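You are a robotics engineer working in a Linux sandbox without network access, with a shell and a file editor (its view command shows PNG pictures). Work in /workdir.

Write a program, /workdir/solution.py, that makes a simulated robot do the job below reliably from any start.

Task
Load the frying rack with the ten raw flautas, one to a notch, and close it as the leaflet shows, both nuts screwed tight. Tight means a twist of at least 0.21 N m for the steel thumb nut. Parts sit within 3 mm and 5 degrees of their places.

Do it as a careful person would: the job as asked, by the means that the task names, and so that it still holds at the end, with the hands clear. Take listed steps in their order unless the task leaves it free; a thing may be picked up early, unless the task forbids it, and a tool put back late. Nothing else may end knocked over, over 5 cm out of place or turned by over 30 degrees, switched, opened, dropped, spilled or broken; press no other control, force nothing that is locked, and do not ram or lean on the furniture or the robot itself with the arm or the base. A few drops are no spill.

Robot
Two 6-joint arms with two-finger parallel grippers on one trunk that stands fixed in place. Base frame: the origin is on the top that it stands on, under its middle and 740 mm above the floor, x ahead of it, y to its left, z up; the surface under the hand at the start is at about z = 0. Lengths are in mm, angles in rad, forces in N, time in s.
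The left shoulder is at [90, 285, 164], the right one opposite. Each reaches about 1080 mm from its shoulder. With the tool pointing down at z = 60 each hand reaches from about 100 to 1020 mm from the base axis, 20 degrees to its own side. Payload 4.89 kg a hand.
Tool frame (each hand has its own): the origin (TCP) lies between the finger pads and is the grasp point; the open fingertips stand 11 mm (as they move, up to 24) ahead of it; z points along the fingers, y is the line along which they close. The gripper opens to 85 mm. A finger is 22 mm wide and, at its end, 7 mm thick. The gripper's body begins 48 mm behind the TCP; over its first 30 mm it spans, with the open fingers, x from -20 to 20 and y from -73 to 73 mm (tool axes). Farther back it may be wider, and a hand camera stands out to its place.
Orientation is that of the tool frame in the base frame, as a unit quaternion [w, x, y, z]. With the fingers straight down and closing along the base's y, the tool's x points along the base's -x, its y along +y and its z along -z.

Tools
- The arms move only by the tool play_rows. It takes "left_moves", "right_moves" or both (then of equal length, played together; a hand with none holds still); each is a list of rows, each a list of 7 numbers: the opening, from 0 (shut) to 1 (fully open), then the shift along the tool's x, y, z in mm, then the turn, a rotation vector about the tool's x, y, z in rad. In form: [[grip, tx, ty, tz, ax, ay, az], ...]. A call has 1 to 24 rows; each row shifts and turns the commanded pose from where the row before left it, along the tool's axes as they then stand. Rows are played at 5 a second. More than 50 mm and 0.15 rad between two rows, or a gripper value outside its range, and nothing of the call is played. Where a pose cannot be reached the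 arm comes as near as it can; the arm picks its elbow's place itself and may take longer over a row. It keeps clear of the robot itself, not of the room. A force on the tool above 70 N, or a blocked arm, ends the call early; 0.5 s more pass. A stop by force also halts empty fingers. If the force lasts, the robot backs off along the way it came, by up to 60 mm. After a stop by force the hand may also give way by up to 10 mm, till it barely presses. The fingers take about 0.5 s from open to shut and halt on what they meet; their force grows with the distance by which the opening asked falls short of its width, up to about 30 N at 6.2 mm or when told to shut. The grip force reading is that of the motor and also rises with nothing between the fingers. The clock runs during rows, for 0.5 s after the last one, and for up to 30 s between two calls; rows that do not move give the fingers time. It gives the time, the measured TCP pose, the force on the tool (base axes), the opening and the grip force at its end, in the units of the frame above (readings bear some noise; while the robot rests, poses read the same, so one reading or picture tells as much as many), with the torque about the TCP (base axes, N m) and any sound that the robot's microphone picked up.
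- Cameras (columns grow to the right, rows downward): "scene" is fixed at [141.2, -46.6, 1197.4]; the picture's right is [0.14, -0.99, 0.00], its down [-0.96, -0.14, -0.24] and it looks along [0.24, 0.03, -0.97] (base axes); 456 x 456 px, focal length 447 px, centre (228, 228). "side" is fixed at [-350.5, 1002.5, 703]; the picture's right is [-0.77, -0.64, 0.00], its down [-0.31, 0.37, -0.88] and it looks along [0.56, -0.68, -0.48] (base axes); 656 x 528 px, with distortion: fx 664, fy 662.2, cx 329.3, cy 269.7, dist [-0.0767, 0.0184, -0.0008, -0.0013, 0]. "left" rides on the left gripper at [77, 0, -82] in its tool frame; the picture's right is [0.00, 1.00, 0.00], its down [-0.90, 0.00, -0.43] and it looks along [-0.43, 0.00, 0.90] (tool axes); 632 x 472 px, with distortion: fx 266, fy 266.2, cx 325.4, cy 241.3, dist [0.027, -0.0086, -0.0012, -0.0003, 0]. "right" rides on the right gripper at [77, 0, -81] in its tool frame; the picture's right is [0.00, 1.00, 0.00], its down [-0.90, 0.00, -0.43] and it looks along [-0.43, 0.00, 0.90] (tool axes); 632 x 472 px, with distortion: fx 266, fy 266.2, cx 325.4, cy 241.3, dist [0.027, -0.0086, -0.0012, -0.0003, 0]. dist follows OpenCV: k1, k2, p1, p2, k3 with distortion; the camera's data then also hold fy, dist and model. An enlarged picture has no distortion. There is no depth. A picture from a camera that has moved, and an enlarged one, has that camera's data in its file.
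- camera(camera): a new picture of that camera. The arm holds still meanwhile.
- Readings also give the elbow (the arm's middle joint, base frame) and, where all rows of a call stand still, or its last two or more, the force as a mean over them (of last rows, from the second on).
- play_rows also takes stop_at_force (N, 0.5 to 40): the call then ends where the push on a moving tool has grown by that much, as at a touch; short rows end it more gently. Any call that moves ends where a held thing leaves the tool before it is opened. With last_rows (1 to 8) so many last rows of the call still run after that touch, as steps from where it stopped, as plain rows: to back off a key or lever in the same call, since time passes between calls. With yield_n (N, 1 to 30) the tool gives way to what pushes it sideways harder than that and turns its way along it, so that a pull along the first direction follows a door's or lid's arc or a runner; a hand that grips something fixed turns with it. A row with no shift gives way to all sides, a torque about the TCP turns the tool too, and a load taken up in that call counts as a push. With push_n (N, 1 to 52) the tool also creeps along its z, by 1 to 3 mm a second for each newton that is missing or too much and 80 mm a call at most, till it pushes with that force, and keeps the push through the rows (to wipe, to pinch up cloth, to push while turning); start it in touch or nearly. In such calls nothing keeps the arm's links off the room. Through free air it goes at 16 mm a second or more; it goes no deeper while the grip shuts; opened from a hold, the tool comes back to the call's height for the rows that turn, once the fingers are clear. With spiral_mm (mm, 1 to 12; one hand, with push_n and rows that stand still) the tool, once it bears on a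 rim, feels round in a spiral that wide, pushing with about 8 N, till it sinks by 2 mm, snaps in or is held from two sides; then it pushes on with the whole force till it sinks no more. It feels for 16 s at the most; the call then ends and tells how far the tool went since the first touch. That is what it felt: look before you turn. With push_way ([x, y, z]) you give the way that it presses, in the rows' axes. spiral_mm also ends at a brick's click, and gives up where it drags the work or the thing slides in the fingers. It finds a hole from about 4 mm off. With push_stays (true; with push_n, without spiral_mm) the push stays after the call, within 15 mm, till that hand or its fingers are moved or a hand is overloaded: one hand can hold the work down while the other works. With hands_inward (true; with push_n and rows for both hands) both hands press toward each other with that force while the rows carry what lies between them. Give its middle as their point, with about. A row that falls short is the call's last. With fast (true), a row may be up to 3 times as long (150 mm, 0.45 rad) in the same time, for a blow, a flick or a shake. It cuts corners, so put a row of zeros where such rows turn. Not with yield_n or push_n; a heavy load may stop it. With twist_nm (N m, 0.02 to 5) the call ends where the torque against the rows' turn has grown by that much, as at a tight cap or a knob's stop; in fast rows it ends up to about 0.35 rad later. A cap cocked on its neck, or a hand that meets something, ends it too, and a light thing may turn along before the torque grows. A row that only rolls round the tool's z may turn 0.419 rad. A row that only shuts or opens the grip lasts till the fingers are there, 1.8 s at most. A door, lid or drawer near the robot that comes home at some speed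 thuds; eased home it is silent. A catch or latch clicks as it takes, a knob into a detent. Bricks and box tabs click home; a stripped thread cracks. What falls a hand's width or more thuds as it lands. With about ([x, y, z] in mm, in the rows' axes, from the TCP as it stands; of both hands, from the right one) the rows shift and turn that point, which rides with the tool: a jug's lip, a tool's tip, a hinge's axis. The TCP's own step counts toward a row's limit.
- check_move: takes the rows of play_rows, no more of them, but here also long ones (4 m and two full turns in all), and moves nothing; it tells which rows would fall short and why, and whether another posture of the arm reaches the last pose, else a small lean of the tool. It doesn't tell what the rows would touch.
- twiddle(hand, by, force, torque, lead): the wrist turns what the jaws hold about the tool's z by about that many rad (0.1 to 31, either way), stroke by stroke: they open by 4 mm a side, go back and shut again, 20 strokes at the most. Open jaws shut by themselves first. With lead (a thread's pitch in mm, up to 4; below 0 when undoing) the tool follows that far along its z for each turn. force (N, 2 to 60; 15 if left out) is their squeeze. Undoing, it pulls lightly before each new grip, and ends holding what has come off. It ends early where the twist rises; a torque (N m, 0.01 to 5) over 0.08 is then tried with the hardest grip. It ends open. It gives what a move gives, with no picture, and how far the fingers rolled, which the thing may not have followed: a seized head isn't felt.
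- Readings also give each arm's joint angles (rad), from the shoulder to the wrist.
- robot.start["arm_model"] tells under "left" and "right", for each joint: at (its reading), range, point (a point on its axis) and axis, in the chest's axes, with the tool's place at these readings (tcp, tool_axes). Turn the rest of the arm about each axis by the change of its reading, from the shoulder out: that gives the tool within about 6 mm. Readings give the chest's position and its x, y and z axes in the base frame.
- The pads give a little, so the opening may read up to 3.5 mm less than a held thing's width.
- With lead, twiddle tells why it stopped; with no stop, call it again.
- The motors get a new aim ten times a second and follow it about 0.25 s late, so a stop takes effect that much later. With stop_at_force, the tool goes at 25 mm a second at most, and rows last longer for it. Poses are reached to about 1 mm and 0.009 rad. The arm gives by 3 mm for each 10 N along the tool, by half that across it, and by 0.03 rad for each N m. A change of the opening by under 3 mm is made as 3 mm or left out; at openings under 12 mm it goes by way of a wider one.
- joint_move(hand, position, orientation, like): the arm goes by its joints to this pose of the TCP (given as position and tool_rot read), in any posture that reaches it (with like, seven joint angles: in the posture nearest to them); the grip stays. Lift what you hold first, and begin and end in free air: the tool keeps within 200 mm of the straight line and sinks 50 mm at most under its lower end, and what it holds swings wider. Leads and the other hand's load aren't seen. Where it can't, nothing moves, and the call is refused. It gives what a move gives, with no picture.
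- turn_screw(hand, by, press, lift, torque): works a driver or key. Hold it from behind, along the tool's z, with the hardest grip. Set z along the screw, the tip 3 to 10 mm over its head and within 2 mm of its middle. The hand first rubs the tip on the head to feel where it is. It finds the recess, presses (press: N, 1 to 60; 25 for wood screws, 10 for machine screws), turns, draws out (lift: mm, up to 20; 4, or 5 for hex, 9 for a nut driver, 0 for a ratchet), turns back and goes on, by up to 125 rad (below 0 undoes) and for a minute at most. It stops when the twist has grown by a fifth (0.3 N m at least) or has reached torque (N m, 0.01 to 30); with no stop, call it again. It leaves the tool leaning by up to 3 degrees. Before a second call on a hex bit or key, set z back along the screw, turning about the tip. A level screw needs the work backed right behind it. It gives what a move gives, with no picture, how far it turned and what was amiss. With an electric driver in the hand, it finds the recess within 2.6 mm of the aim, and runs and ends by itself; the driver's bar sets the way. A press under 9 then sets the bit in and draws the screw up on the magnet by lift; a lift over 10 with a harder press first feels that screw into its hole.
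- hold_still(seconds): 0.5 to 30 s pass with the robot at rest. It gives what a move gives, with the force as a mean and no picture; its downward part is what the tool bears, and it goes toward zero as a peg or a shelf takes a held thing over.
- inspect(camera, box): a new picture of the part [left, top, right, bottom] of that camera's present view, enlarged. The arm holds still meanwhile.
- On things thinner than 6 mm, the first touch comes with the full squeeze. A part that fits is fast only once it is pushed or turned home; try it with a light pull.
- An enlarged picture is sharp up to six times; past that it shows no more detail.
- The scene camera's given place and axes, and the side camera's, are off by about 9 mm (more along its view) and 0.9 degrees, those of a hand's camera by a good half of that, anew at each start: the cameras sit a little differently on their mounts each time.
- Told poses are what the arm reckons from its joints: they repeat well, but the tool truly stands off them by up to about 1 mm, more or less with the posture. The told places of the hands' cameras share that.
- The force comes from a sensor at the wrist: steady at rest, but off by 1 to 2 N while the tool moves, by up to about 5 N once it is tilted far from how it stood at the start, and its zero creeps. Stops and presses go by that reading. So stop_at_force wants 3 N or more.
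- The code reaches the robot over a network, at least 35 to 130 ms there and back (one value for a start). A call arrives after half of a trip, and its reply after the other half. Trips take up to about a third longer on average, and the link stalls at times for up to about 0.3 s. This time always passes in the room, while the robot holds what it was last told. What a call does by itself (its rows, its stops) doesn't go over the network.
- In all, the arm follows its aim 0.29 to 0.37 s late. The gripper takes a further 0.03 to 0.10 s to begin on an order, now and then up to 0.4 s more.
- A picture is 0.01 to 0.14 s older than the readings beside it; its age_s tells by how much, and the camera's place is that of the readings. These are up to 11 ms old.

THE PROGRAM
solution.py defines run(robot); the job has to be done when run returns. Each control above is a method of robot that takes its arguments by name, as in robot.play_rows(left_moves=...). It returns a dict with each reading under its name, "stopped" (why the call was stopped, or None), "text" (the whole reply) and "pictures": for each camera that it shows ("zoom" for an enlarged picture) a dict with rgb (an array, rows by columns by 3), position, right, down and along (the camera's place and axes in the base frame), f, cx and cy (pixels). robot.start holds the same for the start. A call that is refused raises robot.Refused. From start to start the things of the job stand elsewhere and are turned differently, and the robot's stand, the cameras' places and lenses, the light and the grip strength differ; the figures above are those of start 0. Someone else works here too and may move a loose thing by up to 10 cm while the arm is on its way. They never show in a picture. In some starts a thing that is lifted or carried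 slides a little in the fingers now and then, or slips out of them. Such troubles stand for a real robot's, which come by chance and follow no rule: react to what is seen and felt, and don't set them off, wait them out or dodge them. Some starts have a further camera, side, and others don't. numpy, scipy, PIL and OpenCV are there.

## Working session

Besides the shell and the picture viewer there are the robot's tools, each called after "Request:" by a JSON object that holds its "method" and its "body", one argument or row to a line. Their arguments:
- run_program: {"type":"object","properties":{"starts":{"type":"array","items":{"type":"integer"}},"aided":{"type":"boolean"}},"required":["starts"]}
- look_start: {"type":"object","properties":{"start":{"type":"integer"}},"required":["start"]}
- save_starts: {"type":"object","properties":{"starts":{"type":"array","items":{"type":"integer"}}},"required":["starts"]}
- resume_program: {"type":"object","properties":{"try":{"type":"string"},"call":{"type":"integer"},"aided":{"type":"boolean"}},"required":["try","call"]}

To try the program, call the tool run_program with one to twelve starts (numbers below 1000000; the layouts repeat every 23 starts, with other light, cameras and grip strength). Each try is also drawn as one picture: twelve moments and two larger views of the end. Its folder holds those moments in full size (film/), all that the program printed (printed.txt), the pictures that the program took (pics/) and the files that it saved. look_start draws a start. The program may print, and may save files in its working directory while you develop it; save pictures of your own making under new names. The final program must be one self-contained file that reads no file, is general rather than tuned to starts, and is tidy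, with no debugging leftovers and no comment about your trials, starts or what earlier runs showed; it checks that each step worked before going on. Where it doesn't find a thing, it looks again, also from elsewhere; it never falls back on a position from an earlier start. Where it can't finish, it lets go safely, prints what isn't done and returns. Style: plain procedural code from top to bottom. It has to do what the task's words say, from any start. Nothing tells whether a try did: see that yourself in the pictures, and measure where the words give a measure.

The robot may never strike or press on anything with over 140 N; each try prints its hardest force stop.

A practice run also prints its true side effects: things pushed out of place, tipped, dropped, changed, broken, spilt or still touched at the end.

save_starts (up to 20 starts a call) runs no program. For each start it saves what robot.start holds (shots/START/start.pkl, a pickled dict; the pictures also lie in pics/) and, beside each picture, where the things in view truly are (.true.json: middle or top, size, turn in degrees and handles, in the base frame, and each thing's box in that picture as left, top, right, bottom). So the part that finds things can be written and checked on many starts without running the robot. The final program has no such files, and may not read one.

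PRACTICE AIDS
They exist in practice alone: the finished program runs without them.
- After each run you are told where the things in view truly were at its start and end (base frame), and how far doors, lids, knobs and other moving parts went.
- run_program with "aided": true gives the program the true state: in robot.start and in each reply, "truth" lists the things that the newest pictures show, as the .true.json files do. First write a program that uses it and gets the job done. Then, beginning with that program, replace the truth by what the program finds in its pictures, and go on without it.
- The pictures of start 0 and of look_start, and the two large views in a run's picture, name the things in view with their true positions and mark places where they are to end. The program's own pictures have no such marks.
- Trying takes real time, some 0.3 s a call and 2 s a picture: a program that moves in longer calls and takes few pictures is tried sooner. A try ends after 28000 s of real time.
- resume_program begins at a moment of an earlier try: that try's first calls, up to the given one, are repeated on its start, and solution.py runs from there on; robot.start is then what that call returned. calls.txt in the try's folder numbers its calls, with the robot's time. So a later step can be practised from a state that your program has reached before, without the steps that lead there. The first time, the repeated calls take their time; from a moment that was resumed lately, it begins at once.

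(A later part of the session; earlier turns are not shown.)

View /workdir/v/s.png

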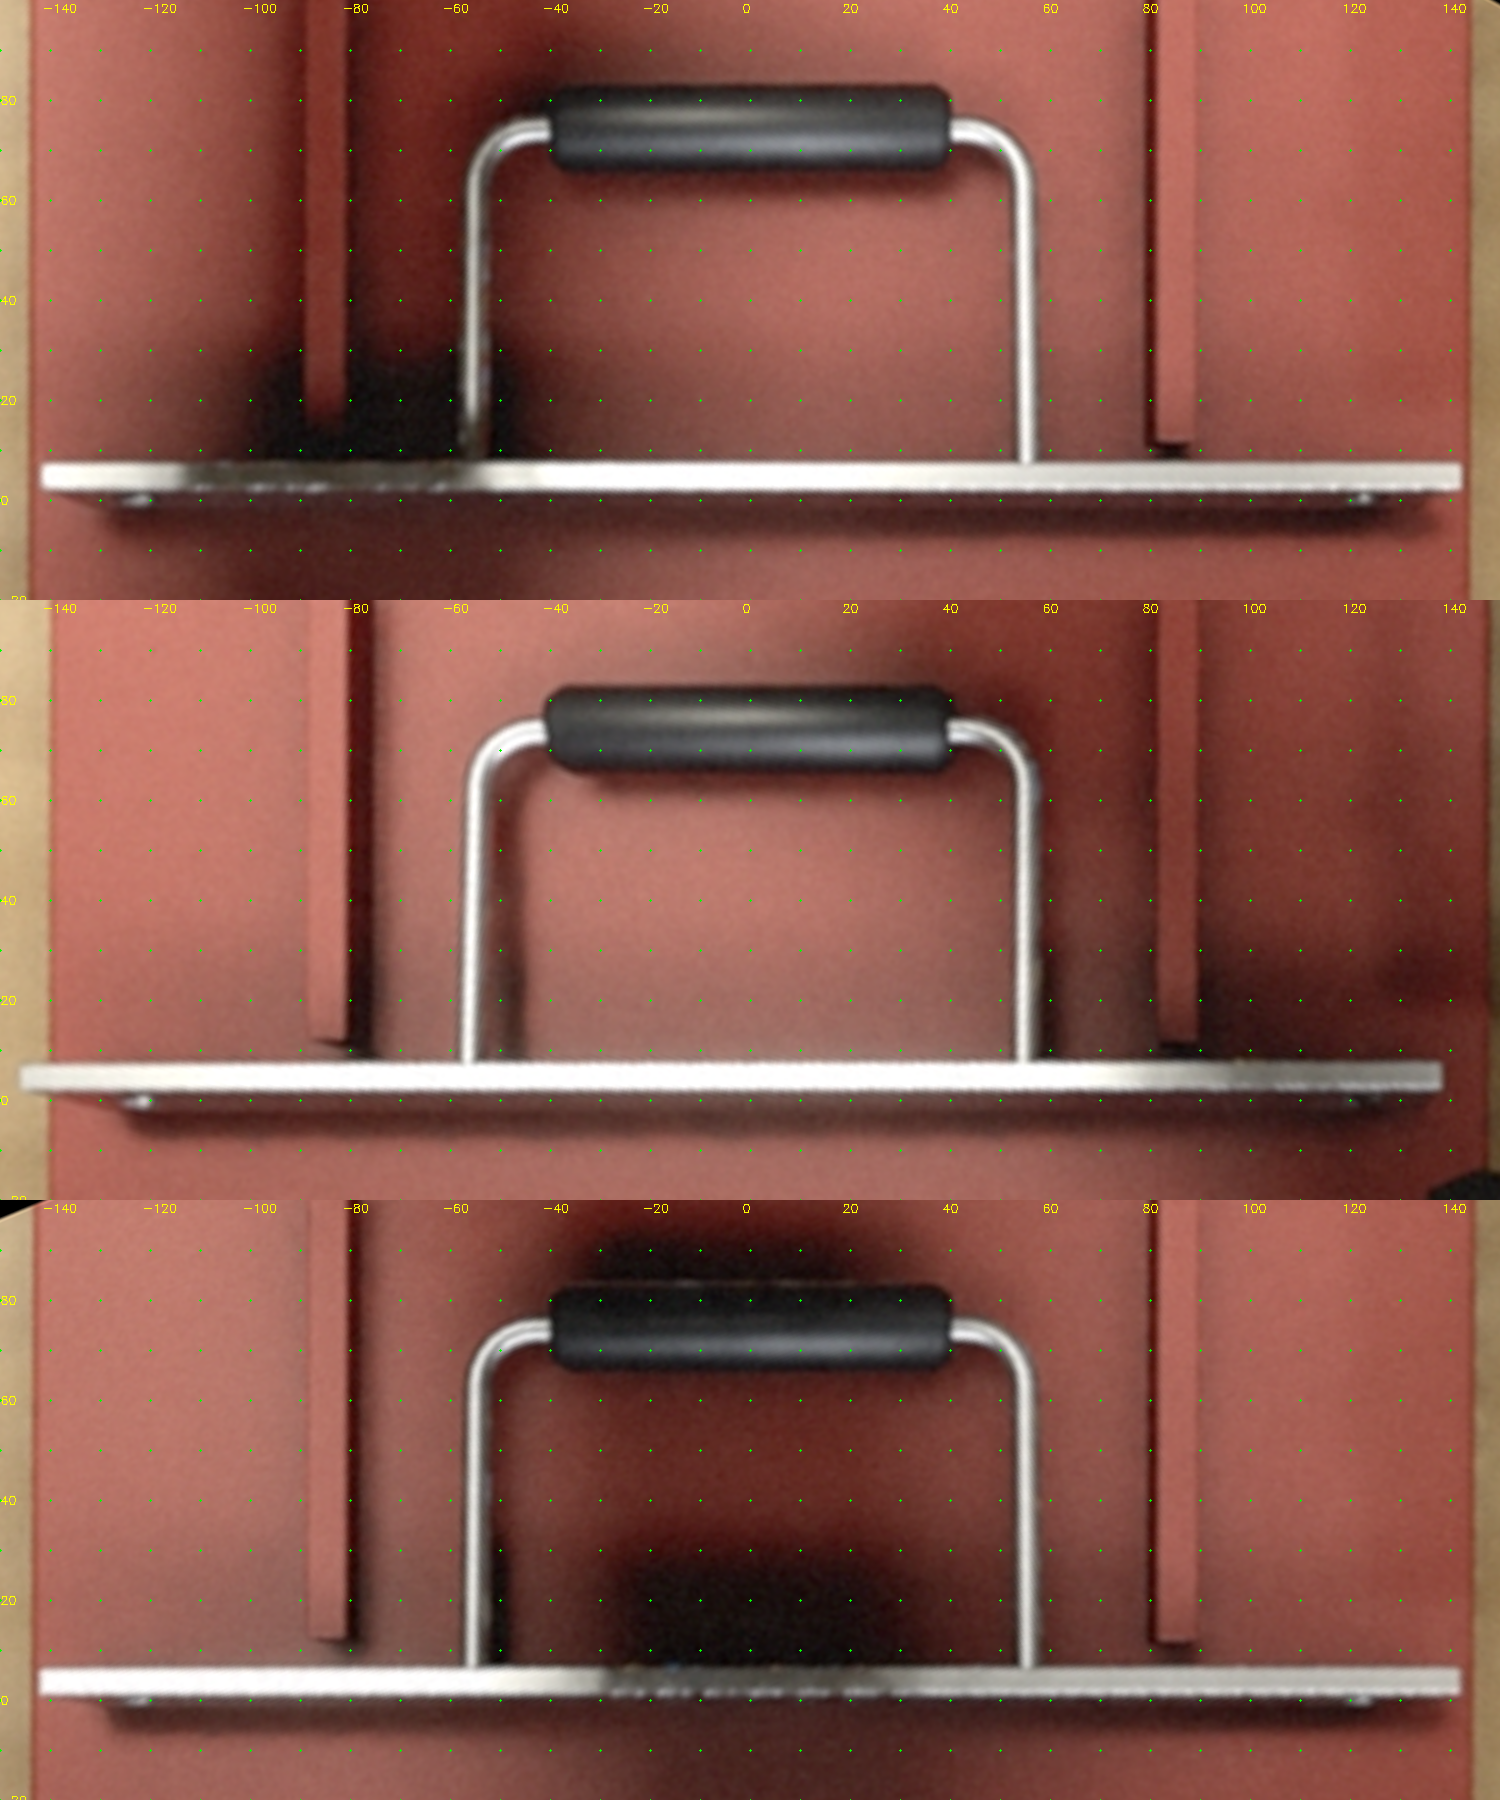

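```bash
cd /workdir; ls; wc -l src/*.py; cat src/a_geo.py src/b_shapes.py
```

```text
bird.py
br.sh
build.py
cal1.py
dev.py
ed.py
hooks.py
lg.sh
meas.py
mont.py
ortho.py
pics
res.py
runs
shots
show.py
solution.py
src
src_old1
src_old2
src_old3
src_old4
start0
stress.py
surv.py
truth.py
v
xlib.py
   95 src/a_geo.py
  150 src/b_shapes.py
  258 src/c_arms.py
  270 src/d_vision.py
  347 src/e_find.py
  601 src/f_job.py
 1721 total
"""Loads the frying rack with ten flautas and closes it in the leaflet's order.

Lengths are in mm and angles in rad. A frame is a 4 x 4 matrix, in the base frame unless its name says otherwise.
"""
import functools
import itertools

import cv2
import numpy as np
from scipy import ndimage
from scipy.optimize import least_squares
from scipy.spatial import cKDTree
from scipy.spatial.transform import Rotation

S = {}  # all that is known about the robot and the things on the table


class GiveUp(Exception):
    """The job can't go on; the message tells why."""


class Setback(Exception):
    """A step went wrong in a way that a new attempt may mend."""


# ---------------------------------------------------------------- frames

def shift(x=0.0, y=0.0, z=0.0):
    T = np.eye(4)
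    T[:3, 3] = x, y, z
    return T


def turn(x=0.0, y=0.0, z=0.0):
    T = np.eye(4)
    T[:3, :3] = Rotation.from_rotvec([x, y, z]).as_matrix()
    return T


def inverse(T):
    return np.linalg.inv(T)


def apply(T, points):
    return np.asarray(points, float) @ T[:3, :3].T + T[:3, 3]


def rotvec(T):
    return Rotation.from_matrix(T[:3, :3]).as_rotvec()


def heading(T):
    return np.arctan2(T[1, 0], T[0, 0])


def roll_of(T):
    """How far a frame is turned about its x, from having its z up."""
    return np.arctan2(T[2, 1], T[2, 2])


def wrap(angle, period=2 * np.pi):
    return (angle + period / 2) % period - period / 2


def norm(v):
    return np.linalg.norm(v, axis=-1)


def unit(v):
    return v / np.maximum(norm(v), 1e-9)[..., None]


def place_of(part):
    return part["frame"][:3, 3]


def flat(x, y, z, yaw=0.0):
    return shift(x, y, z) @ turn(z=yaw)


DOWN = turn(y=np.pi)


def pointing(position, yaw, pitch=0.0):
    """A tool frame with the fingers down. At yaw 0 the camera is on the robot's side; pitch raises the camera."""
    return flat(*position, yaw) @ DOWN @ turn(y=pitch)


def lean_and_yaw(T):
    """Splits a tool's orientation into a yaw and the lean (a rotation vector) that follows it."""
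    axis = np.cross([0, 0, -1.0], T[:3, 2])
    lean = unit(axis) * np.arctan2(norm(axis), -T[2, 2])
    return lean, heading(turn(*-lean) @ T @ DOWN)


# ---------------------------------------------------------------- shapes
# A shape is a list of solids. A part is a dict with its kind (the name of its shape) and its frame.

def box(x0, x1, y0, y1, z0, z1, seen=True):
    """A block; seen tells whether its edges are looked for in pictures."""
    low, high = np.array([x0, y0, z0], float), np.array([x1, y1, z1], float)
    return dict(frame=shift(*(low + high) / 2), half=abs(high - low) / 2, round=False, seen=seen, holes=[])


def rod(frame, radius, z0, z1, bore=0.0, seen=True):
    """A round bar along the z of a frame, with the radius of its bore."""
    return dict(frame=frame @ shift(z=(z0 + z1) / 2), half=np.array([radius, radius, abs(z1 - z0) / 2]),
                round=True, seen=seen, holes=[(0, 0, bore)] if bore else [])


def drilled(solid, holes):
    x0, y0 = solid["frame"][:2, 3]
    return dict(solid, holes=[(x - x0, y - y0, radius) for x, y, radius in holes])


def teeth(z0, z1, seen):
    """The teeth between the notches: blocks with narrower tops, of which only the upper faces are looked for."""
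    spans = [(x - 7.5, x + 7.5, 3) for x in (-60.75, -20.25, 20.25, 60.75)] + [(-106, -93.75, 2), (93.75, 106, 2)]
    blocks = [box(x0, x1, y - 3, y + 3, z0, z1 - 4.5, seen=False) for x0, x1, _ in spans for y in (-RAIL, RAIL)]
    return blocks + [dict(box(x0 + cut, x1 - cut, y - 3, y + 3, z1 - 4.5, z1, seen and cut == 3), sides=False)
                     for x0, x1, cut in spans for y in (-RAIL, RAIL)]


def plate_frame():
    ends = [drilled(box(s * 108, s * 136, -45, 45, 0, 8), [(s * POST, 0, 5)]) for s in (-1, 1)]
    return ends + [box(-110, 110, y - w, y + w, 0, 8) for y, w in ((-RAIL, 3), (0, 7), (RAIL, 3))]


POST, POST_TOP, RAIL, ROD_PITCH, BAR = 122.0, 117.0, 42.0, 20.7, 76.0
NOTCHES = (-81.0, -40.5, 0.0, 40.5, 81.0)
DOTS = np.array([(11.5 * i, 14.0 * j, 8.0) for i in range(-8, 9) for j in range(-2, 3)])
ALONG_X, ALONG_Y = turn(y=np.pi / 2), turn(x=np.pi / 2)
SHAPES = {
    "base": [drilled(box(-138, 138, -60, 60, 0, 8), [(x, y, 2.25) for x, y, _ in DOTS])]
    + [box(-101, 101, y - 3, y + 3, 8, 13, seen=False) for y in (-RAIL, RAIL)] + teeth(13, 27, False)
    + [rod(shift(x), 11, 8, 13.5) for x in (-POST, POST)]
    + [dict(rod(shift(x), 3.9, 13.5, POST_TOP - 2), ends=False) for x in (-POST, POST)]
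    + [dict(rod(shift(x), 3.05, POST_TOP - 0.5, POST_TOP), sides=False) for x in (-POST, POST)],
    "tier": plate_frame() + teeth(8, 21, True),
    "grid": plate_frame() + [rod(shift(ROD_PITCH * i, 0, 4) @ ALONG_Y, 1.5, -40, 40) for i in range(-4, 5)],
    "handle": [drilled(box(-136, 136, -12.5, 12.5, 0, 5), [(-POST, 0, 5), (POST, 0, 5)]),
               dict(rod(shift(z=BAR) @ ALONG_X, 8.9, -38, 38), ends=False),
               dict(rod(shift(z=BAR) @ ALONG_X, 6.7, -40, 40), sides=False),
               rod(shift(z=BAR) @ ALONG_X, 3, -55, 55, seen=False)]
    + [dict(rod(shift(x), 3, z0, z1, seen=z1 < 70), ends=False) for x in (-55, 55) for z0, z1 in ((5, 60), (60, BAR))],
    "tray": [box(-143.5, 143.5, -148.5, 148.5, 0, 8)]
    + [dict(box(-105, 105, y - 4, y + 4, 8, 20), sides=False) for y in (-84.5, 84.5)],
    "board": [box(-143.5, 143.5, -124, 124, 0, 8)],
    "spacer": [rod(np.eye(4), 11, -15, 15, bore=4.5)],
    "nut": [rod(np.eye(4), 13.75, -6, 6, bore=4.3), rod(np.eye(4), 9, -14, -6, bore=4.3)],
    "flauta": [rod(ALONG_X, 12, -66, 66)],
}


def solids_of(parts):
    return [dict(solid, frame=part["frame"] @ solid["frame"])
            for part in parts for solid in part.get("shape", SHAPES[part["kind"]])]


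def solids_but(*left_out):
    return solids_of(part for part in S["parts"] if not any(part is other for other in left_out))


def within(solid, points):
    """Points in the solid's own frame."""
    return (points - solid["frame"][:3, 3]) @ solid["frame"][:3, :3]


def distance(solid, points):
    """How far the points lie outside a solid; below 0 inside it."""
    p = abs(within(solid, points))
    if solid["round"]:
        d = np.stack([np.hypot(p[..., 0], p[..., 1]), p[..., 2]], -1) - solid["half"][1:]
    else:
        d = p - solid["half"]
    return norm(np.maximum(d, 0)) + np.minimum(d.max(-1), 0)


def hidden(points, eye, solids, margin=-0.3):
    """Which points can't be seen from the eye; the solids count as grown by the margin."""
    out = np.zeros(len(points), bool)
    for solid in solids:
        start, half = within(solid, eye), solid["half"] + margin
        way = within(solid, points) - start + 1e-9
        a, b = (-half - start) / way, (half - start) / way
        enter, leave = np.minimum(a, b).max(1), np.maximum(a, b).min(1)
        if solid["round"]:
            square = (way[:, :2] ** 2).sum(1)
            nearest = -way[:, :2] @ start[:2] / square
            depth = np.sqrt(np.maximum(nearest ** 2 + (half[0] ** 2 - start[:2] @ start[:2]) / square, 0))
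            enter, leave = np.maximum(enter, nearest - depth), np.minimum(leave, nearest + depth)
        out |= (enter < leave) & (enter < 1) & (leave > 0)
    return out


def line(a, b, step):
    n = max(int(norm(b - a) / step), 3)
    return a + (np.arange(n)[:, None] + 0.5) / n * (b - a), np.tile(unit(b - a), (n, 1))


def circle(centre, radius, step):
    n = max(int(2 * np.pi * radius / step), 6)
    angle = np.arange(n) * 2 * np.pi / n
    cos, sin, zero = np.cos(angle), np.sin(angle), np.zeros(n)
    return centre + radius * np.stack([cos, sin, zero], 1), np.stack([-sin, cos, zero], 1)


def solid_edges(solid, eye, step):
    """The edges of one solid that face the eye, as pairs of points and their directions, in the solid's frame."""
    eye, half, edges = within(solid, eye), solid["half"], []
    for side in (-1, 1):
        face_shows = side * eye[2] > half[2]
        if face_shows:
            edges += [circle([x, y, side * half[2]], r, step / 2) for x, y, r in solid["holes"]]
        if solid["round"]:
            points, ways = circle([0, 0, side * half[2]], half[0], step * 0.7)
            shows = face_shows | (points[:, :2] @ eye[:2] > half[0] ** 2) & solid.get("sides", True)
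            if solid.get("ends", True):
                edges.append((points[shows], ways[shows]))
            if solid.get("sides", True) and norm(eye[:2]) > half[0] + 0.12 * abs(eye[2]):
                angle = np.arctan2(eye[1], eye[0]) + side * np.arccos(half[0] / norm(eye[:2]))
                middle = half[0] * np.array([np.cos(angle), np.sin(angle), 0])
                edges.append(line(middle - [0, 0, half[2]], middle + [0, 0, half[2]], step))
    if not solid["round"]:
        for axis, signs in itertools.product(range(3), itertools.product((-1, 1), repeat=2)):
            corner = np.insert(signs, axis, 0)
            if (corner * eye > half).any() and half[axis] > 5 if solid.get("sides", True) else corner[2] > 0:
                reach = np.eye(3)[axis] * half
                edges.append(line(corner * half - reach, corner * half + reach, step))
    return edges


def outline(part, eye, step, others=()):
    """Points on the edges of a part that show from the eye, and the edges' directions there."""
    solids, points, ways = solids_of([part]), [], []
    for solid in solids:
        if solid["seen"]:
            p, w = map(np.concatenate, zip(*solid_edges(solid, eye, step), np.zeros((2, 0, 3))))
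            p = apply(solid["frame"], p)
            free = np.all([distance(other, p) > 0.3 for other in solids if other is not solid] + [p[:, 2] > -99], 0)
            points.append(p[free])
            ways.append(w[free] @ solid["frame"][:3, :3].T)
    points, ways = np.concatenate(points), np.concatenate(ways)
    shows = ~hidden(points, eye, solids + list(others))
    return points[shows], ways[shows]
```

```bash
cd /workdir; cat src/c_arms.py src/d_vision.py
```

```text
# ---------------------------------------------------------------- the arms
SIDE = {"right": 1.0, "left": -1.0}
FULL_OPENING = 85.0
WRIST_TO_TCP, WRIST_OUT, WRIST_SIDE = 242.0, 100.0, 133.5
CAMERA = shift(77, 0, -82) @ turn(y=-0.444) @ turn(z=np.pi / 2)  # as told, in the tool's frame
TABLE = box(-500, 1500, -1500, 1500, -100, 0)
BACK_WALL = dict(box(0, 400, -1500, 1500, -300, 900), frame=shift(515) @ turn(y=0.47) @ shift(200, 0, 300))
CAMERA_POLE = box(-200, 55, -110, 110, 0, 1200)
RACK_ROOM = box(60, 600, -350, 400, 0, POST_TOP)


def call(name, **arguments):
    try:
        reply = getattr(S["robot"], name)(**arguments)
    except S["robot"].Refused as refusal:
        raise Setback("%s was refused: %s" % (name, refusal))
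    if "left_position" in reply:
        S["reading"] = reply
    if S["held"]:
        S["held"]["frame"] = tool() @ S["held"]["in hand"]
    return reply


def reading(name):
    """A reading of the hand that is at work."""
    return np.array(S["reading"][S["hand"] + "_" + name], float)


def tool():
    return shift(*reading("position")) @ turn(*Rotation.from_quat(np.roll(reading("tool_rot"), -1)).as_rotvec())


def shoulder():
    return S["shoulders"][S["hand"]]


def posture(T):
    """The arm's swing and the wrist's roll at a tool frame, and the wrist's joints; None where it can't get there."""
    mirror = np.array([1, SIDE[S["hand"]], 1])
    along, across = T[:3, 2] * mirror, T[:3, 1] * mirror * mirror[1]
    wrist = (T[:3, 3] - shoulder()) * mirror - WRIST_TO_TCP * along
    if norm(wrist[:2]) < WRIST_SIDE + 25:
        return None
    swing = np.arctan2(wrist[1], wrist[0]) - np.arcsin(WRIST_SIDE / norm(wrist[:2]))
    side = np.array([-np.sin(swing), np.cos(swing), 0])
    axis = unit(np.cross(along, side))
    zero = unit(side - along * (side @ along))
    roll = np.arctan2(np.cross(zero, across) @ along, zero @ across)
    joints = np.array([wrist, wrist - WRIST_OUT * axis, wrist - WRIST_OUT * axis - WRIST_SIDE * side])
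    if abs(roll) > 2.95 or not 145 < norm(joints[2]) < 800:
        return None
    return swing, roll, shoulder() + joints * mirror


def fingertip(width):
    return np.interp(width, [20, 26, 38, 60, 85], [24, 23.4, 22, 18.5, 11])


def fingers(width):
    """The gripper as far as its camera sees it, in the tool's frame."""
    tip, y = fingertip(width), width / 2
    steps = [(11, y, y + 7, tip - 7, tip), (11, y, y + 13.5, tip - 28, tip - 7), (11, y, y + 19, tip - 37, tip - 28),
             (20, 7, y + 30, tip - 48, tip - 37), (20, 7, y / 2 + 46, -40, tip - 48), (20, 7, y / 4 + 62, -75, -40)]
    return [box(-x, x, s * y0, s * y1, z0, z1) for x, y0, y1, z0, z1 in steps for s in (-1, 1)]


def skin(solids, step):
    """Points all over the surface of solids."""
    points = []
    for solid in solids:
        half = solid["half"]
        p = np.stack(np.meshgrid(*[np.linspace(-h, h, int(2 * h / step) + 2) for h in half]), -1).reshape(-1, 3)
        p = p[(abs(p) > half - 0.01).any(1)]
        if solid["round"]:
            p[:, :2] = unit(p[:, :2]) * abs(p[:, :2]).max(1)[:, None]
        points.append(apply(solid["frame"], p))
    return np.concatenate(points)


@functools.lru_cache(None)
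def hand_skin(width):
    palm = [box(-30, 30, -40, 40, -95, -48)]
    body = [rod(np.eye(4), 42, -200, -95), box(62, 102, -22, 22, -112, -77), box(30, 80, -16, 16, -126, -100)]
    return np.concatenate([skin(fingers(width)[:6], 4), skin(fingers(width)[6:] + palm, 6), skin(body, 11)])


@functools.lru_cache(None)
def kind_skin(kind):
    return skin(SHAPES[kind], 5 if kind in ("spacer", "nut", "flauta") else 9)


def part_skin(part):
    return apply(part["frame"], kind_skin(part["kind"]))


def gap(points, solids, most=30.0):
    """The least distance between points and solids, up to most."""
    tree = cKDTree(points) if len(solids) > 12 else None
    for solid in solids:
        near = points
        if tree and norm(solid["half"]) < 200:
            near = points[tree.query_ball_point(solid["frame"][:3, 3], max(norm(solid["half"]) + most, 0))]
        if len(near):
            most = min(most, distance(solid, near).min())
    return most


def obstacles(*left_out):
    """The solids of all that the hand may hit, the table first."""
    feet = [dict(rod(shift(x, y), 68, 0, 230), own=True) for x, y, _ in S["shoulders"].values()]
    return [TABLE, BACK_WALL, CAMERA_POLE] + feet + solids_but(S["held"], *left_out)


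def clearance(T, width, solids, loaded=False):
    """How far the hand, its wrist and maybe its load keep from solids at a tool frame; below 0 if they hit or the
    arm can't get there."""
    arm, points = posture(T), hand_skin(round(width))
    if arm is None:
        return -99.0
    if loaded and S["held"]:
        points = np.concatenate([points, apply(S["held"]["in hand"], kind_skin(S["held"]["kind"]))])
    return min(gap(apply(T, points), solids), gap(arm[2], [s for s in solids if "own" not in s], 92.0) - 62)


def path(start, end, step):
    """Tool frames along a straight way that bends round the arm's own foot and keeps the wrist from winding up."""
    def frame(share):
        p = a + share * (b - a)
        p[:2] *= max(1.0, min(norm(a[:2]), norm(b[:2])) / norm(p[:2]))
        return shift(*shoulder() + p) @ turn(*lean0 + share * (lean1 - lean0)) @ turn(z=yaw0 + share * swing) @ DOWN

    (lean0, yaw0), (lean1, yaw1) = lean_and_yaw(start), lean_and_yaw(end)
    arms = posture(start), posture(end)
    about = SIDE[S["hand"]] * (arms[1][0] - arms[0][0] - arms[1][1] + arms[0][1]) if all(arms) else 0.0
    swing = about + wrap(yaw1 - yaw0 - about)
    a, b = start[:3, 3] - shoulder(), end[:3, 3] - shoulder()
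    frames = [frame(share) for share in np.linspace(0, 1, 25)]
    steps = [inverse(T) @ after for T, after in zip(frames, frames[1:])]
    n = int(np.ceil(len(steps) * max(max(norm(T[:3, 3]), 320 * norm(rotvec(T))) for T in steps) / step - 0.01))
    return [frame(i / n) for i in range(1, n + 1)]


def route(stations, step):
    stations = [aim()] + list(stations)
    return [frame for a, b in zip(stations, stations[1:]) for frame in path(a, b, step)]


def aim():
    """The tool frame that the arm was last told to take; the one that it reads strays a little from it."""
    return S["aim"].setdefault(S["hand"], tool())


def reckon(share):
    """Brings the aim nearer to the reading by a share, or onto it where the two can't belong together."""
    error = inverse(aim()) @ tool()
    if norm(error[:3, 3]) > 2.2 or norm(rotvec(error)) > 0.02:
        share = 1.0
    S["aim"][S["hand"]] = aim() @ shift(*share * error[:3, 3]) @ turn(*share * rotvec(error))


def rows_for(frames):
    steps = [inverse(a) @ b for a, b in zip([aim()] + frames, frames)]
    grip = S["opening"][S["hand"]] / FULL_OPENING
    return [[grip, *map(float, step[:3, 3]), *map(float, rotvec(step))] for step in steps]


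def play(frames, **options):
    """Moves the hand through frames, one to a row. Gives whether a force stopped it."""
    frames, stopped = frames + (frames[-1:] or [aim()]), False
    while frames and not stopped:
        batch, frames = frames[:24], frames[24:]
        way = unit(batch[-1][:3, 3] - aim()[:3, 3])
        reply = call("play_rows", **{S["hand"] + "_moves": rows_for(batch)}, **options)
        stopped, short = bool(reply["stopped"]), tool()[:3, 3] - batch[-1][:3, 3]
        S["aim"][S["hand"]] = shift(*way * (way @ short)) @ batch[-1] if stopped else batch[-1]
        if stopped:
            reckon(0.0)
        elif norm(short) > 7 or any("out of reach" in key for key in reply):
            reckon(1.0)
            raise Setback("the arm can't get where it was sent")
    if S["held"] and not holds(S["held"]):
        raise Setback("the %s left the fingers" % S["held"]["kind"])
    return stopped


def move(*stations):
    """Moves the hand through free air, straight from station to station."""
    for _ in range(2):
        if play(route(stations, 30.0 if S["held"] else 44.0)):
            raise Setback("the hand was stopped on its way")
        reckon(0.4)
        if norm(tool()[:3, 3] - stations[-1][:3, 3]) < 3:
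            return
        stations = stations[-1:]
    raise Setback("the hand didn't get where it was sent")


def raised(T, z):
    return shift(z=max(z - T[2, 3], 0)) @ T


def passes(*stations):
    """Whether the arm, with the fingers as they now stand, gets through these tool frames clear of the robot itself."""
    frames = route(stations, 100.0)
    frames = frames[::-(len(frames) // 25 + 1)][::-1]
    return not frames or not any(
        "fall short" in key for key in call("check_move", **{S["hand"] + "_moves": rows_for(frames)}))


def reachable(*stations):
    """Whether the hand gets to these tool frames by a high way."""
    return passes(raised(aim(), 230), raised(stations[0], 230), *stations)


def travel(goal):
    """Moves the hand to a tool frame by the lowest way that is clear, wherever the rack may have got to."""
    start, solids, tight = aim(), obstacles() + [RACK_ROOM], []
    open_air = pointing([400, -300 * SIDE[S["hand"]], 330], 0)
    heights = [z for z in range(70, 440, 20) if z > min(start[2, 3], goal[2, 3], 420) - 20]
    for z, via in [(z, []) for z in heights] + [(230, [open_air])]:
        way, least = [raised(start, z), *via, raised(goal, z)], 30.0
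        for T in way[:1] + [T for a, b in zip(way, way[1:]) for T in path(a, b, 35.0)]:
            least = min(least, clearance(T, S["opening"][S["hand"]], solids, loaded=True))
            if least < 0:
                break
        if least <= 15:
            tight.append((least + z / 1000, way))
        elif passes(*way, goal):
            return move(*way, goal)
    for _, way in sorted(tight, key=lambda entry: -entry[0]):
        if way[0][2, 3] > 200 and passes(*way, goal):
            return move(*way, goal)
    raise Setback("the hand has no clear way")


def feel(goal, force, step=5.0):
    """Moves the hand to a tool frame close by, in short steps. Gives whether it met something with that force."""
    return play(route([goal], step), stop_at_force=force)


def set_opening(width):
    S["opening"][S["hand"]] = float(width)
    call("play_rows", **{S["hand"] + "_moves": [[width / FULL_OPENING, 0, 0, 0, 0, 0, 0]] * 2})


def park(wide=False):
    """Takes the hand aside; wide swings the whole arm out of the other one's way."""
    side = SIDE[S["hand"]]
    goal = pointing([190, -820 * side, 350], -1.3 * side) if wide else pointing([430, -480 * side, 330], 0)
    if norm(tool()[:3, 3] - goal[:3, 3]) > 10:
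        travel(goal)


def use(hand, wide=False):
    """Puts a hand to work, with the other one out of its way."""
    S["hand"] = "left" if hand == "right" else "right"
    park(wide)
    S["hand"] = hand
# ---------------------------------------------------------------- pictures
# A picture is a dict with rgb, the camera's frame, f, its centre, and the edges found in it.
BINS = 12


def camera_frame(T):
    return T @ CAMERA @ S["mount"][S["hand"]]


def shoot(points, margin):
    """An enlarged picture from the hand's camera that shows these points with a margin round them."""
    points = apply(inverse(camera_frame(tool())), np.reshape(points, (-1, 3)))
    lens, depth = S["lens"][S["hand"]], np.maximum(points[:, 2:], 40.0)
    low = ((points[:, :2] - margin) * lens["f"] / depth).min(0)
    high = ((points[:, :2] + margin) * lens["f"] / depth).max(0)
    size = np.array(lens["rgb"].shape[1::-1])
    half = size * np.clip(max((high - low) / size), 1 / 6, 1) / 2
    middle = np.clip((low + high) / 2 + [lens["cx"], lens["cy"]], half, size - half)
    corners = [int(round(v)) for v in (*middle - half, *middle + half)]
    zoom = call("inspect", camera=S["hand"], box=corners)["pictures"]["zoom"]
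    axes = Rotation.from_matrix(np.column_stack([zoom["right"], zoom["down"], zoom["along"]]))
    T = shift(*reading("position")) @ turn(*axes.as_rotvec()) @ turn(*-rotvec(CAMERA))
    hands = [dict(solid, frame=T @ solid["frame"], half=solid["half"] + 1) for solid in fingers(reading("width"))]
    return dict(rgb=zoom["rgb"], tool=T, frame=camera_frame(T), f=zoom["f"], hands=hands,
                centre=np.array([zoom["cx"], zoom["cy"]]) - 0.5)


def project(picture, points):
    p = apply(inverse(picture["frame"]), points)
    return picture["centre"] + picture["f"] * p[..., :2] / np.maximum(p[..., 2:], 1.0)


def on_level(picture, pixels, z):
    """Where the rays through pixels meet the level z."""
    eye = picture["frame"][:3, 3]
    rays = np.insert((pixels - picture["centre"]) / picture["f"], 2, 1.0, axis=-1) @ picture["frame"][:3, :3].T
    return eye + rays * (z - eye[2]) / np.minimum(rays[..., 2:], -1e-3)


def in_view(picture, pixels, border=3):
    return ((pixels > border) & (pixels < np.array(picture["rgb"].shape[1::-1]) - 1 - border)).all(-1)


def sample(image, pixels):
    pixels = np.float32(pixels).reshape(1, -1, 2)
    rows = [cv2.remap(image, pixels[:, i:i + 30000], None, cv2.INTER_LINEAR, borderMode=cv2.BORDER_REPLICATE)[0]
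            for i in range(0, pixels.shape[1], 30000)]
    return np.concatenate(rows)


def yellowness(rgb):
    return np.minimum(rgb[..., 0], rgb[..., 1]) - rgb[..., 2]


def find_edges(image, light, blur, contrast):
    """Points on the edges in an image, finer than a pixel, and the directions in which the edges run."""
    image, light = cv2.GaussianBlur(image, (0, 0), blur), cv2.GaussianBlur(light, (0, 0), 1.2 + blur)
    gx, gy = cv2.Sobel(image, -1, 1, 0) / 8, cv2.Sobel(image, -1, 0, 1) / 8
    xx, yy, xy = (gx * gx).mean(2), (gy * gy).mean(2), (gx * gy).mean(2)
    strength = np.sqrt((xx + yy + np.hypot(xx - yy, 2 * xy)) / 2)
    noise = np.percentile(strength[(light > 5) & (light < 245)], 35)
    v, u = np.nonzero(strength > np.maximum(2.3 * noise, contrast * light / 2.5 / np.hypot(blur, 1)))
    angle = np.arctan2(2 * xy[v, u], (xx - yy)[v, u]) / 2
    pixels, across = np.stack([u, v], 1), np.stack([np.cos(angle), np.sin(angle)], 1)
    before, here, after = sample(strength, pixels - across), strength[v, u], sample(strength, pixels + across)
    beside = np.minimum(*(sample(strength, pixels + side * 3.5 * blur * across) for side in (-1, 1)))
    peak = (here > before) & (here >= after) & (here - beside > 1.6 * noise) & (here > 1.6 * beside)
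    offset = (after - before)[peak] / (4 * here - 2 * before - 2 * after)[peak]
    return pixels[peak] + offset[:, None] * across[peak], across[peak] @ [[0, 1], [-1, 0]]


def bin_of(ways):
    return np.int32(np.round(np.arctan2(ways[..., 1], ways[..., 0]) / np.pi * BINS)) % BINS


def edge_gaps(pixels, ways, size):
    """For each direction an image of how far the nearest edge that runs that way is."""
    pixels = np.int32(np.round(pixels))
    inside = ((pixels >= 0) & (pixels < size)).all(1)
    (u, v), angle = pixels[inside].T, np.arctan2(ways[inside, 1], ways[inside, 0]) / np.pi * BINS
    blank = np.ones((BINS, size[1], size[0]), np.uint8)
    for near in (-0.6, 0, 0.6):
        blank[np.int32(np.round(angle + near)) % BINS, v, u] = 0
    return np.stack([np.minimum(cv2.distanceTransform(b, cv2.DIST_L2, 3), 999) for b in blank])


def keyed(pixels, ways):
    """Edge points with their directions as further coordinates, so that nearness takes both."""
    return np.column_stack([pixels, 3 * (ways[:, 0] ** 2 - ways[:, 1] ** 2), 6 * ways[:, 0] * ways[:, 1]])


def edges(picture, part):
    """The edges of a picture that suit a part; they are worked out once. Where the picture names known things, their
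    edges are left out."""
    name = "dough edges" if part["kind"] == "flauta" else "edges"
    if name not in picture:
        rgb, size = np.float32(picture["rgb"]), pixel_size(picture, place_of(part))
        light = rgb.mean(2)
        if name == "edges":
            pixels, ways = find_edges(rgb, light, 0.8, 0.04)
        else:
            pixels, ways = find_edges(np.dstack([yellowness(rgb), 0.35 * light]), light + 40, np.clip(1.1 / size, 1, 4), 0.07)
        for thing in picture.get("known", ()):
            known, runs = trace(picture, *outline(thing, picture["frame"][:3, 3], 1.5, solids_but(thing)))
            strange = cKDTree(keyed(size * known, runs)).query(keyed(size * pixels, ways))[0] > 1.8
            pixels, ways = pixels[strange], ways[strange]
        picture[name] = dict(pixels=pixels, ways=ways, tree=cKDTree(keyed(pixels, ways)),
                             gaps=edge_gaps(pixels, ways, picture["rgb"].shape[1::-1]))
    return picture[name]


def pixel_size(picture, point):
    return max(apply(inverse(picture["frame"]), point)[2], 40.0) / picture["f"]


def seen_outline(picture, part, others):
    """The part's outline, as far as it should show in a picture."""
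    step = STEP.get(part["kind"], 3.5)
    points, ways = outline(part, picture["frame"][:3, 3], step, list(others) + picture["hands"])
    shows = in_view(picture, project(picture, points))
    return points[shows], ways[shows]


def trace(picture, points, ways):
    pixels = project(picture, points)
    return pixels, unit(project(picture, points + 0.1 * ways) - pixels)


def match(picture, part, points, ways):
    """For points of an outline: the way across it in the picture, and how many pixels that way the nearest edge lies."""
    pixels, runs = trace(picture, points, ways)
    found, across = edges(picture, part), runs @ [[0, -1], [1, 0]]
    nearest = found["tree"].query(keyed(pixels, runs))[1]
    step = found["pixels"][nearest] - pixels
    miss = (step * across).sum(1)
    alike = abs((found["ways"][nearest] * runs).sum(1)) > 0.9
    return across, np.where(alike & (abs((step * runs).sum(1)) < 1.5 + abs(miss) / 2), miss, 999.0)


def leeway(picture, part):
    """How many pixels an edge may lie off the part's outline."""
    return max(0.8, part.get("play", ROUGHNESS.get(part["kind"], 0.25)) / pixel_size(picture, place_of(part)))


def likeness(picture, part, others=()):
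    """The share of the part's outline that a picture shows; edges of all directions have to show."""
    points, ways = seen_outline(picture, part, others)
    if len(points) < 12:
        return 0.0
    across, miss = match(picture, part, points, ways)
    shown = np.exp(-(miss / leeway(picture, part) / 1.7) ** 2)
    length = norm(project(picture, points + ways) - project(picture, points))
    angles = np.arange(8) * np.pi / 8
    weights = length * (np.stack([np.cos(angles), np.sin(angles)], 1) @ across.T) ** 6
    worst = min((weights @ shown + 0.5 * length.mean()) / (weights.sum(1) + length.mean()))
    score = np.sqrt(worst * (length @ shown) / length.sum())
    return float(score * coloured(picture, part, others) if part["kind"] in ("flauta", "tray", "board") else score)


def coloured(picture, part, others):
    """The share of a part's top that has its colour in a picture: the dough's, the tray's red, the board's green or
    the grey of metal."""
    kind, eye = part["kind"], picture["frame"][:3, 3]
    if kind == "flauta":
        points = apply(part["frame"], [[x, 0, 0] for x in range(-60, 61, 4)])
        points = points + 12 * unit(eye - points)
    elif kind in ("tray", "board"):
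        points = apply(part["frame"], [[x, y, 8] for x in range(-135, 136, 15) for y in range(-120, 121, 20)])
    else:
        points = apply(part["frame"], 0.8 * kind_skin(kind))
        points = points[points[:, 2] > points[:, 2].max() - 4]
    points = points[~hidden(points, eye, list(others) + picture["hands"], 0.5)]
    pixels = project(picture, points)[in_view(picture, project(picture, points))]
    if not len(pixels):
        return 0.0
    colours = sample(picture["rgb"], pixels).astype(float)
    red, green, _ = colours.T
    tests = {"flauta": (yellowness(colours) > 0.1 * red) & (red > 0.97 * green), "tray": red > 1.45 * green,
             "board": green > 1.12 * red}
    return np.mean(tests.get(kind, np.ptp(colours, axis=1) < 0.3 * (colours.max(1) + 15)))


def nudged(frame, about, change):
    """A frame shifted and turned by six numbers along and round the axes of another."""
    return about @ shift(*change[:3]) @ turn(*change[3:]) @ inverse(about) @ frame


def slopes(picture, points, about, slack):
    """How far the points move in the picture for each of the six nudges, by its slack."""
    pixels = project(picture, points)
    return np.stack([project(picture, apply(nudged(np.eye(4), about, 0.01 * change), points)) - pixels
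                     for change in np.diag(slack)], -1) * 100


def fit(part, pictures, slack, about=None, others=()):
    """Moves a part till its outline lies on the edges in the pictures. Slack is how far it may be off, along and
    round the axes of the frame about (the base's axes at the part if left out). Gives the part with its likeness."""
    about = shift(*part["frame"][:3, 3]) if about is None else about
    slack, change, random = np.array(slack, float), np.zeros(6), np.random.default_rng(0)
    views = [(p, *seen_outline(p, part, others)) for p in pictures]
    views = [view for view in views if len(view[1]) >= 12]
    if not views:
        return dict(part, likeness=0.0)
    linear = []
    for picture, points, ways in views:
        some = random.permutation(len(points))[:250]
        pixels, runs = trace(picture, points[some], ways[some])
        linear.append((picture, pixels, bin_of(runs), slopes(picture, points[some], about, slack)))
    guesses = np.zeros((1, 6))
    for spread in (1.0, 0.45, 0.2, 0.09):
        guesses = np.repeat(guesses, 600 // len(guesses), 0)
        guesses[1:] += random.normal(0, spread, (len(guesses) - 1, 6)) * (slack > 0)
        worth = -0.004 * (guesses ** 2).sum(1)
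        for picture, pixels, bins, slope in linear:
            gaps, size = edges(picture, part)["gaps"], np.array(picture["rgb"].shape[1::-1]) - 1
            u, v = np.int32(np.clip(pixels[:, :, None] + slope @ guesses.T + 0.5, 0, size[:, None])).transpose(1, 0, 2)
            width = max(leeway(picture, part), 0.25 * spread * np.sqrt((slope ** 2).sum((1, 2)).mean()))
            worth += (1 / (1 + (gaps[bins[:, None], v, u] / width) ** 2)).mean(0) / len(linear)
        guesses = guesses[np.argsort(-worth)[:12]]
    change = guesses[0]
    for width in (3.0, 2.0, 1.5, 1.0, 1.0, 1.0, 1.0):
        moved = dict(part, frame=nudged(part["frame"], about, change * slack))
        normal, pull = np.eye(6), -change
        for picture, _, _ in views:
            points, ways = seen_outline(picture, moved, others)
            if len(points):
                across, miss = match(picture, part, points, ways)
                rows = np.einsum("ij,ijk->ik", across, slopes(picture, points, about, slack))
                allowed = leeway(picture, part)
                weight = np.exp(-(miss / allowed / width / 1.7) ** 2) / allowed ** 2 / 4
                normal, pull = normal + (rows.T * weight) @ rows, pull + (rows.T * weight) @ miss
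        change = change + np.linalg.solve(normal, pull)
    part = dict(part, frame=nudged(part["frame"], about, change * slack))
    return dict(part, likeness=min(likeness(picture, part, others) for picture, _, _ in views))


def sweep(picture, guesses, reach, count):
    """Slides parts that all stand at one spot over the level, by up to reach. Gives the places that suit the picture
    best, as parts with a rough likeness."""
    kind, middle = guesses[0]["kind"], guesses[0]["frame"][:3, 3]
    size = max(norm(s["frame"][:3, 3]) + norm(s["half"]) for s in SHAPES[kind])
    cell = 2.0 if size > 100 else 1.0
    n, pad, level = int(reach / cell), int((size + 30) / cell), middle[2] + LEVEL.get(kind, 0)
    corner = middle[:2] - (n + pad) * cell

    def flattened(pixels, runs):
        spots = on_level(picture, pixels, level)[:, :2]
        return (spots - corner) / cell, unit(on_level(picture, pixels + runs, level)[:, :2] - spots)

    found = edges(picture, guesses[0])
    gaps = edge_gaps(*flattened(found["pixels"], found["ways"]), (2 * (n + pad) + 1,) * 2)
    nearness = np.uint16(40 * np.exp(-(gaps / 1.8) ** 2))
    best, which = np.zeros((2 * n + 1,) * 2), np.zeros((2 * n + 1,) * 2, int)
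    for k, guess in enumerate(guesses):
        cells, runs = flattened(*trace(picture, *outline(guess, picture["frame"][:3, 3], 2.5 * STEP.get(kind, 3.5))))
        total = np.zeros(best.shape, np.uint16)
        for (u, v), b in zip(np.clip(np.int32(np.round(cells)) - n, 0, 2 * pad), bin_of(runs)):
            total += nearness[b, v:v + 2 * n + 1, u:u + 2 * n + 1]
        share = total / (40 * len(cells))
        which[share > best] = k
        best = np.maximum(best, share)
    v, u = np.nonzero(best == ndimage.maximum_filter(best, int(11 / cell)))
    return [dict(guesses[which[v[i], u[i]]], likeness=best[v[i], u[i]],
                 frame=shift((u[i] - n) * cell, (v[i] - n) * cell) @ guesses[which[v[i], u[i]]]["frame"])
            for i in np.argsort(-best[v, u])[:count]]


STEP = {"spacer": 1.5, "nut": 1.5, "flauta": 2.5}  # between the points of an outline
ROUGHNESS = {"flauta": 1.7, "nut": 0.3}  # how far true edges stray from the shape
LEVEL = {"base": 8, "board": 8, "tier": 8, "grid": 8, "handle": 5}  # the height of most edges in the part's frame
```

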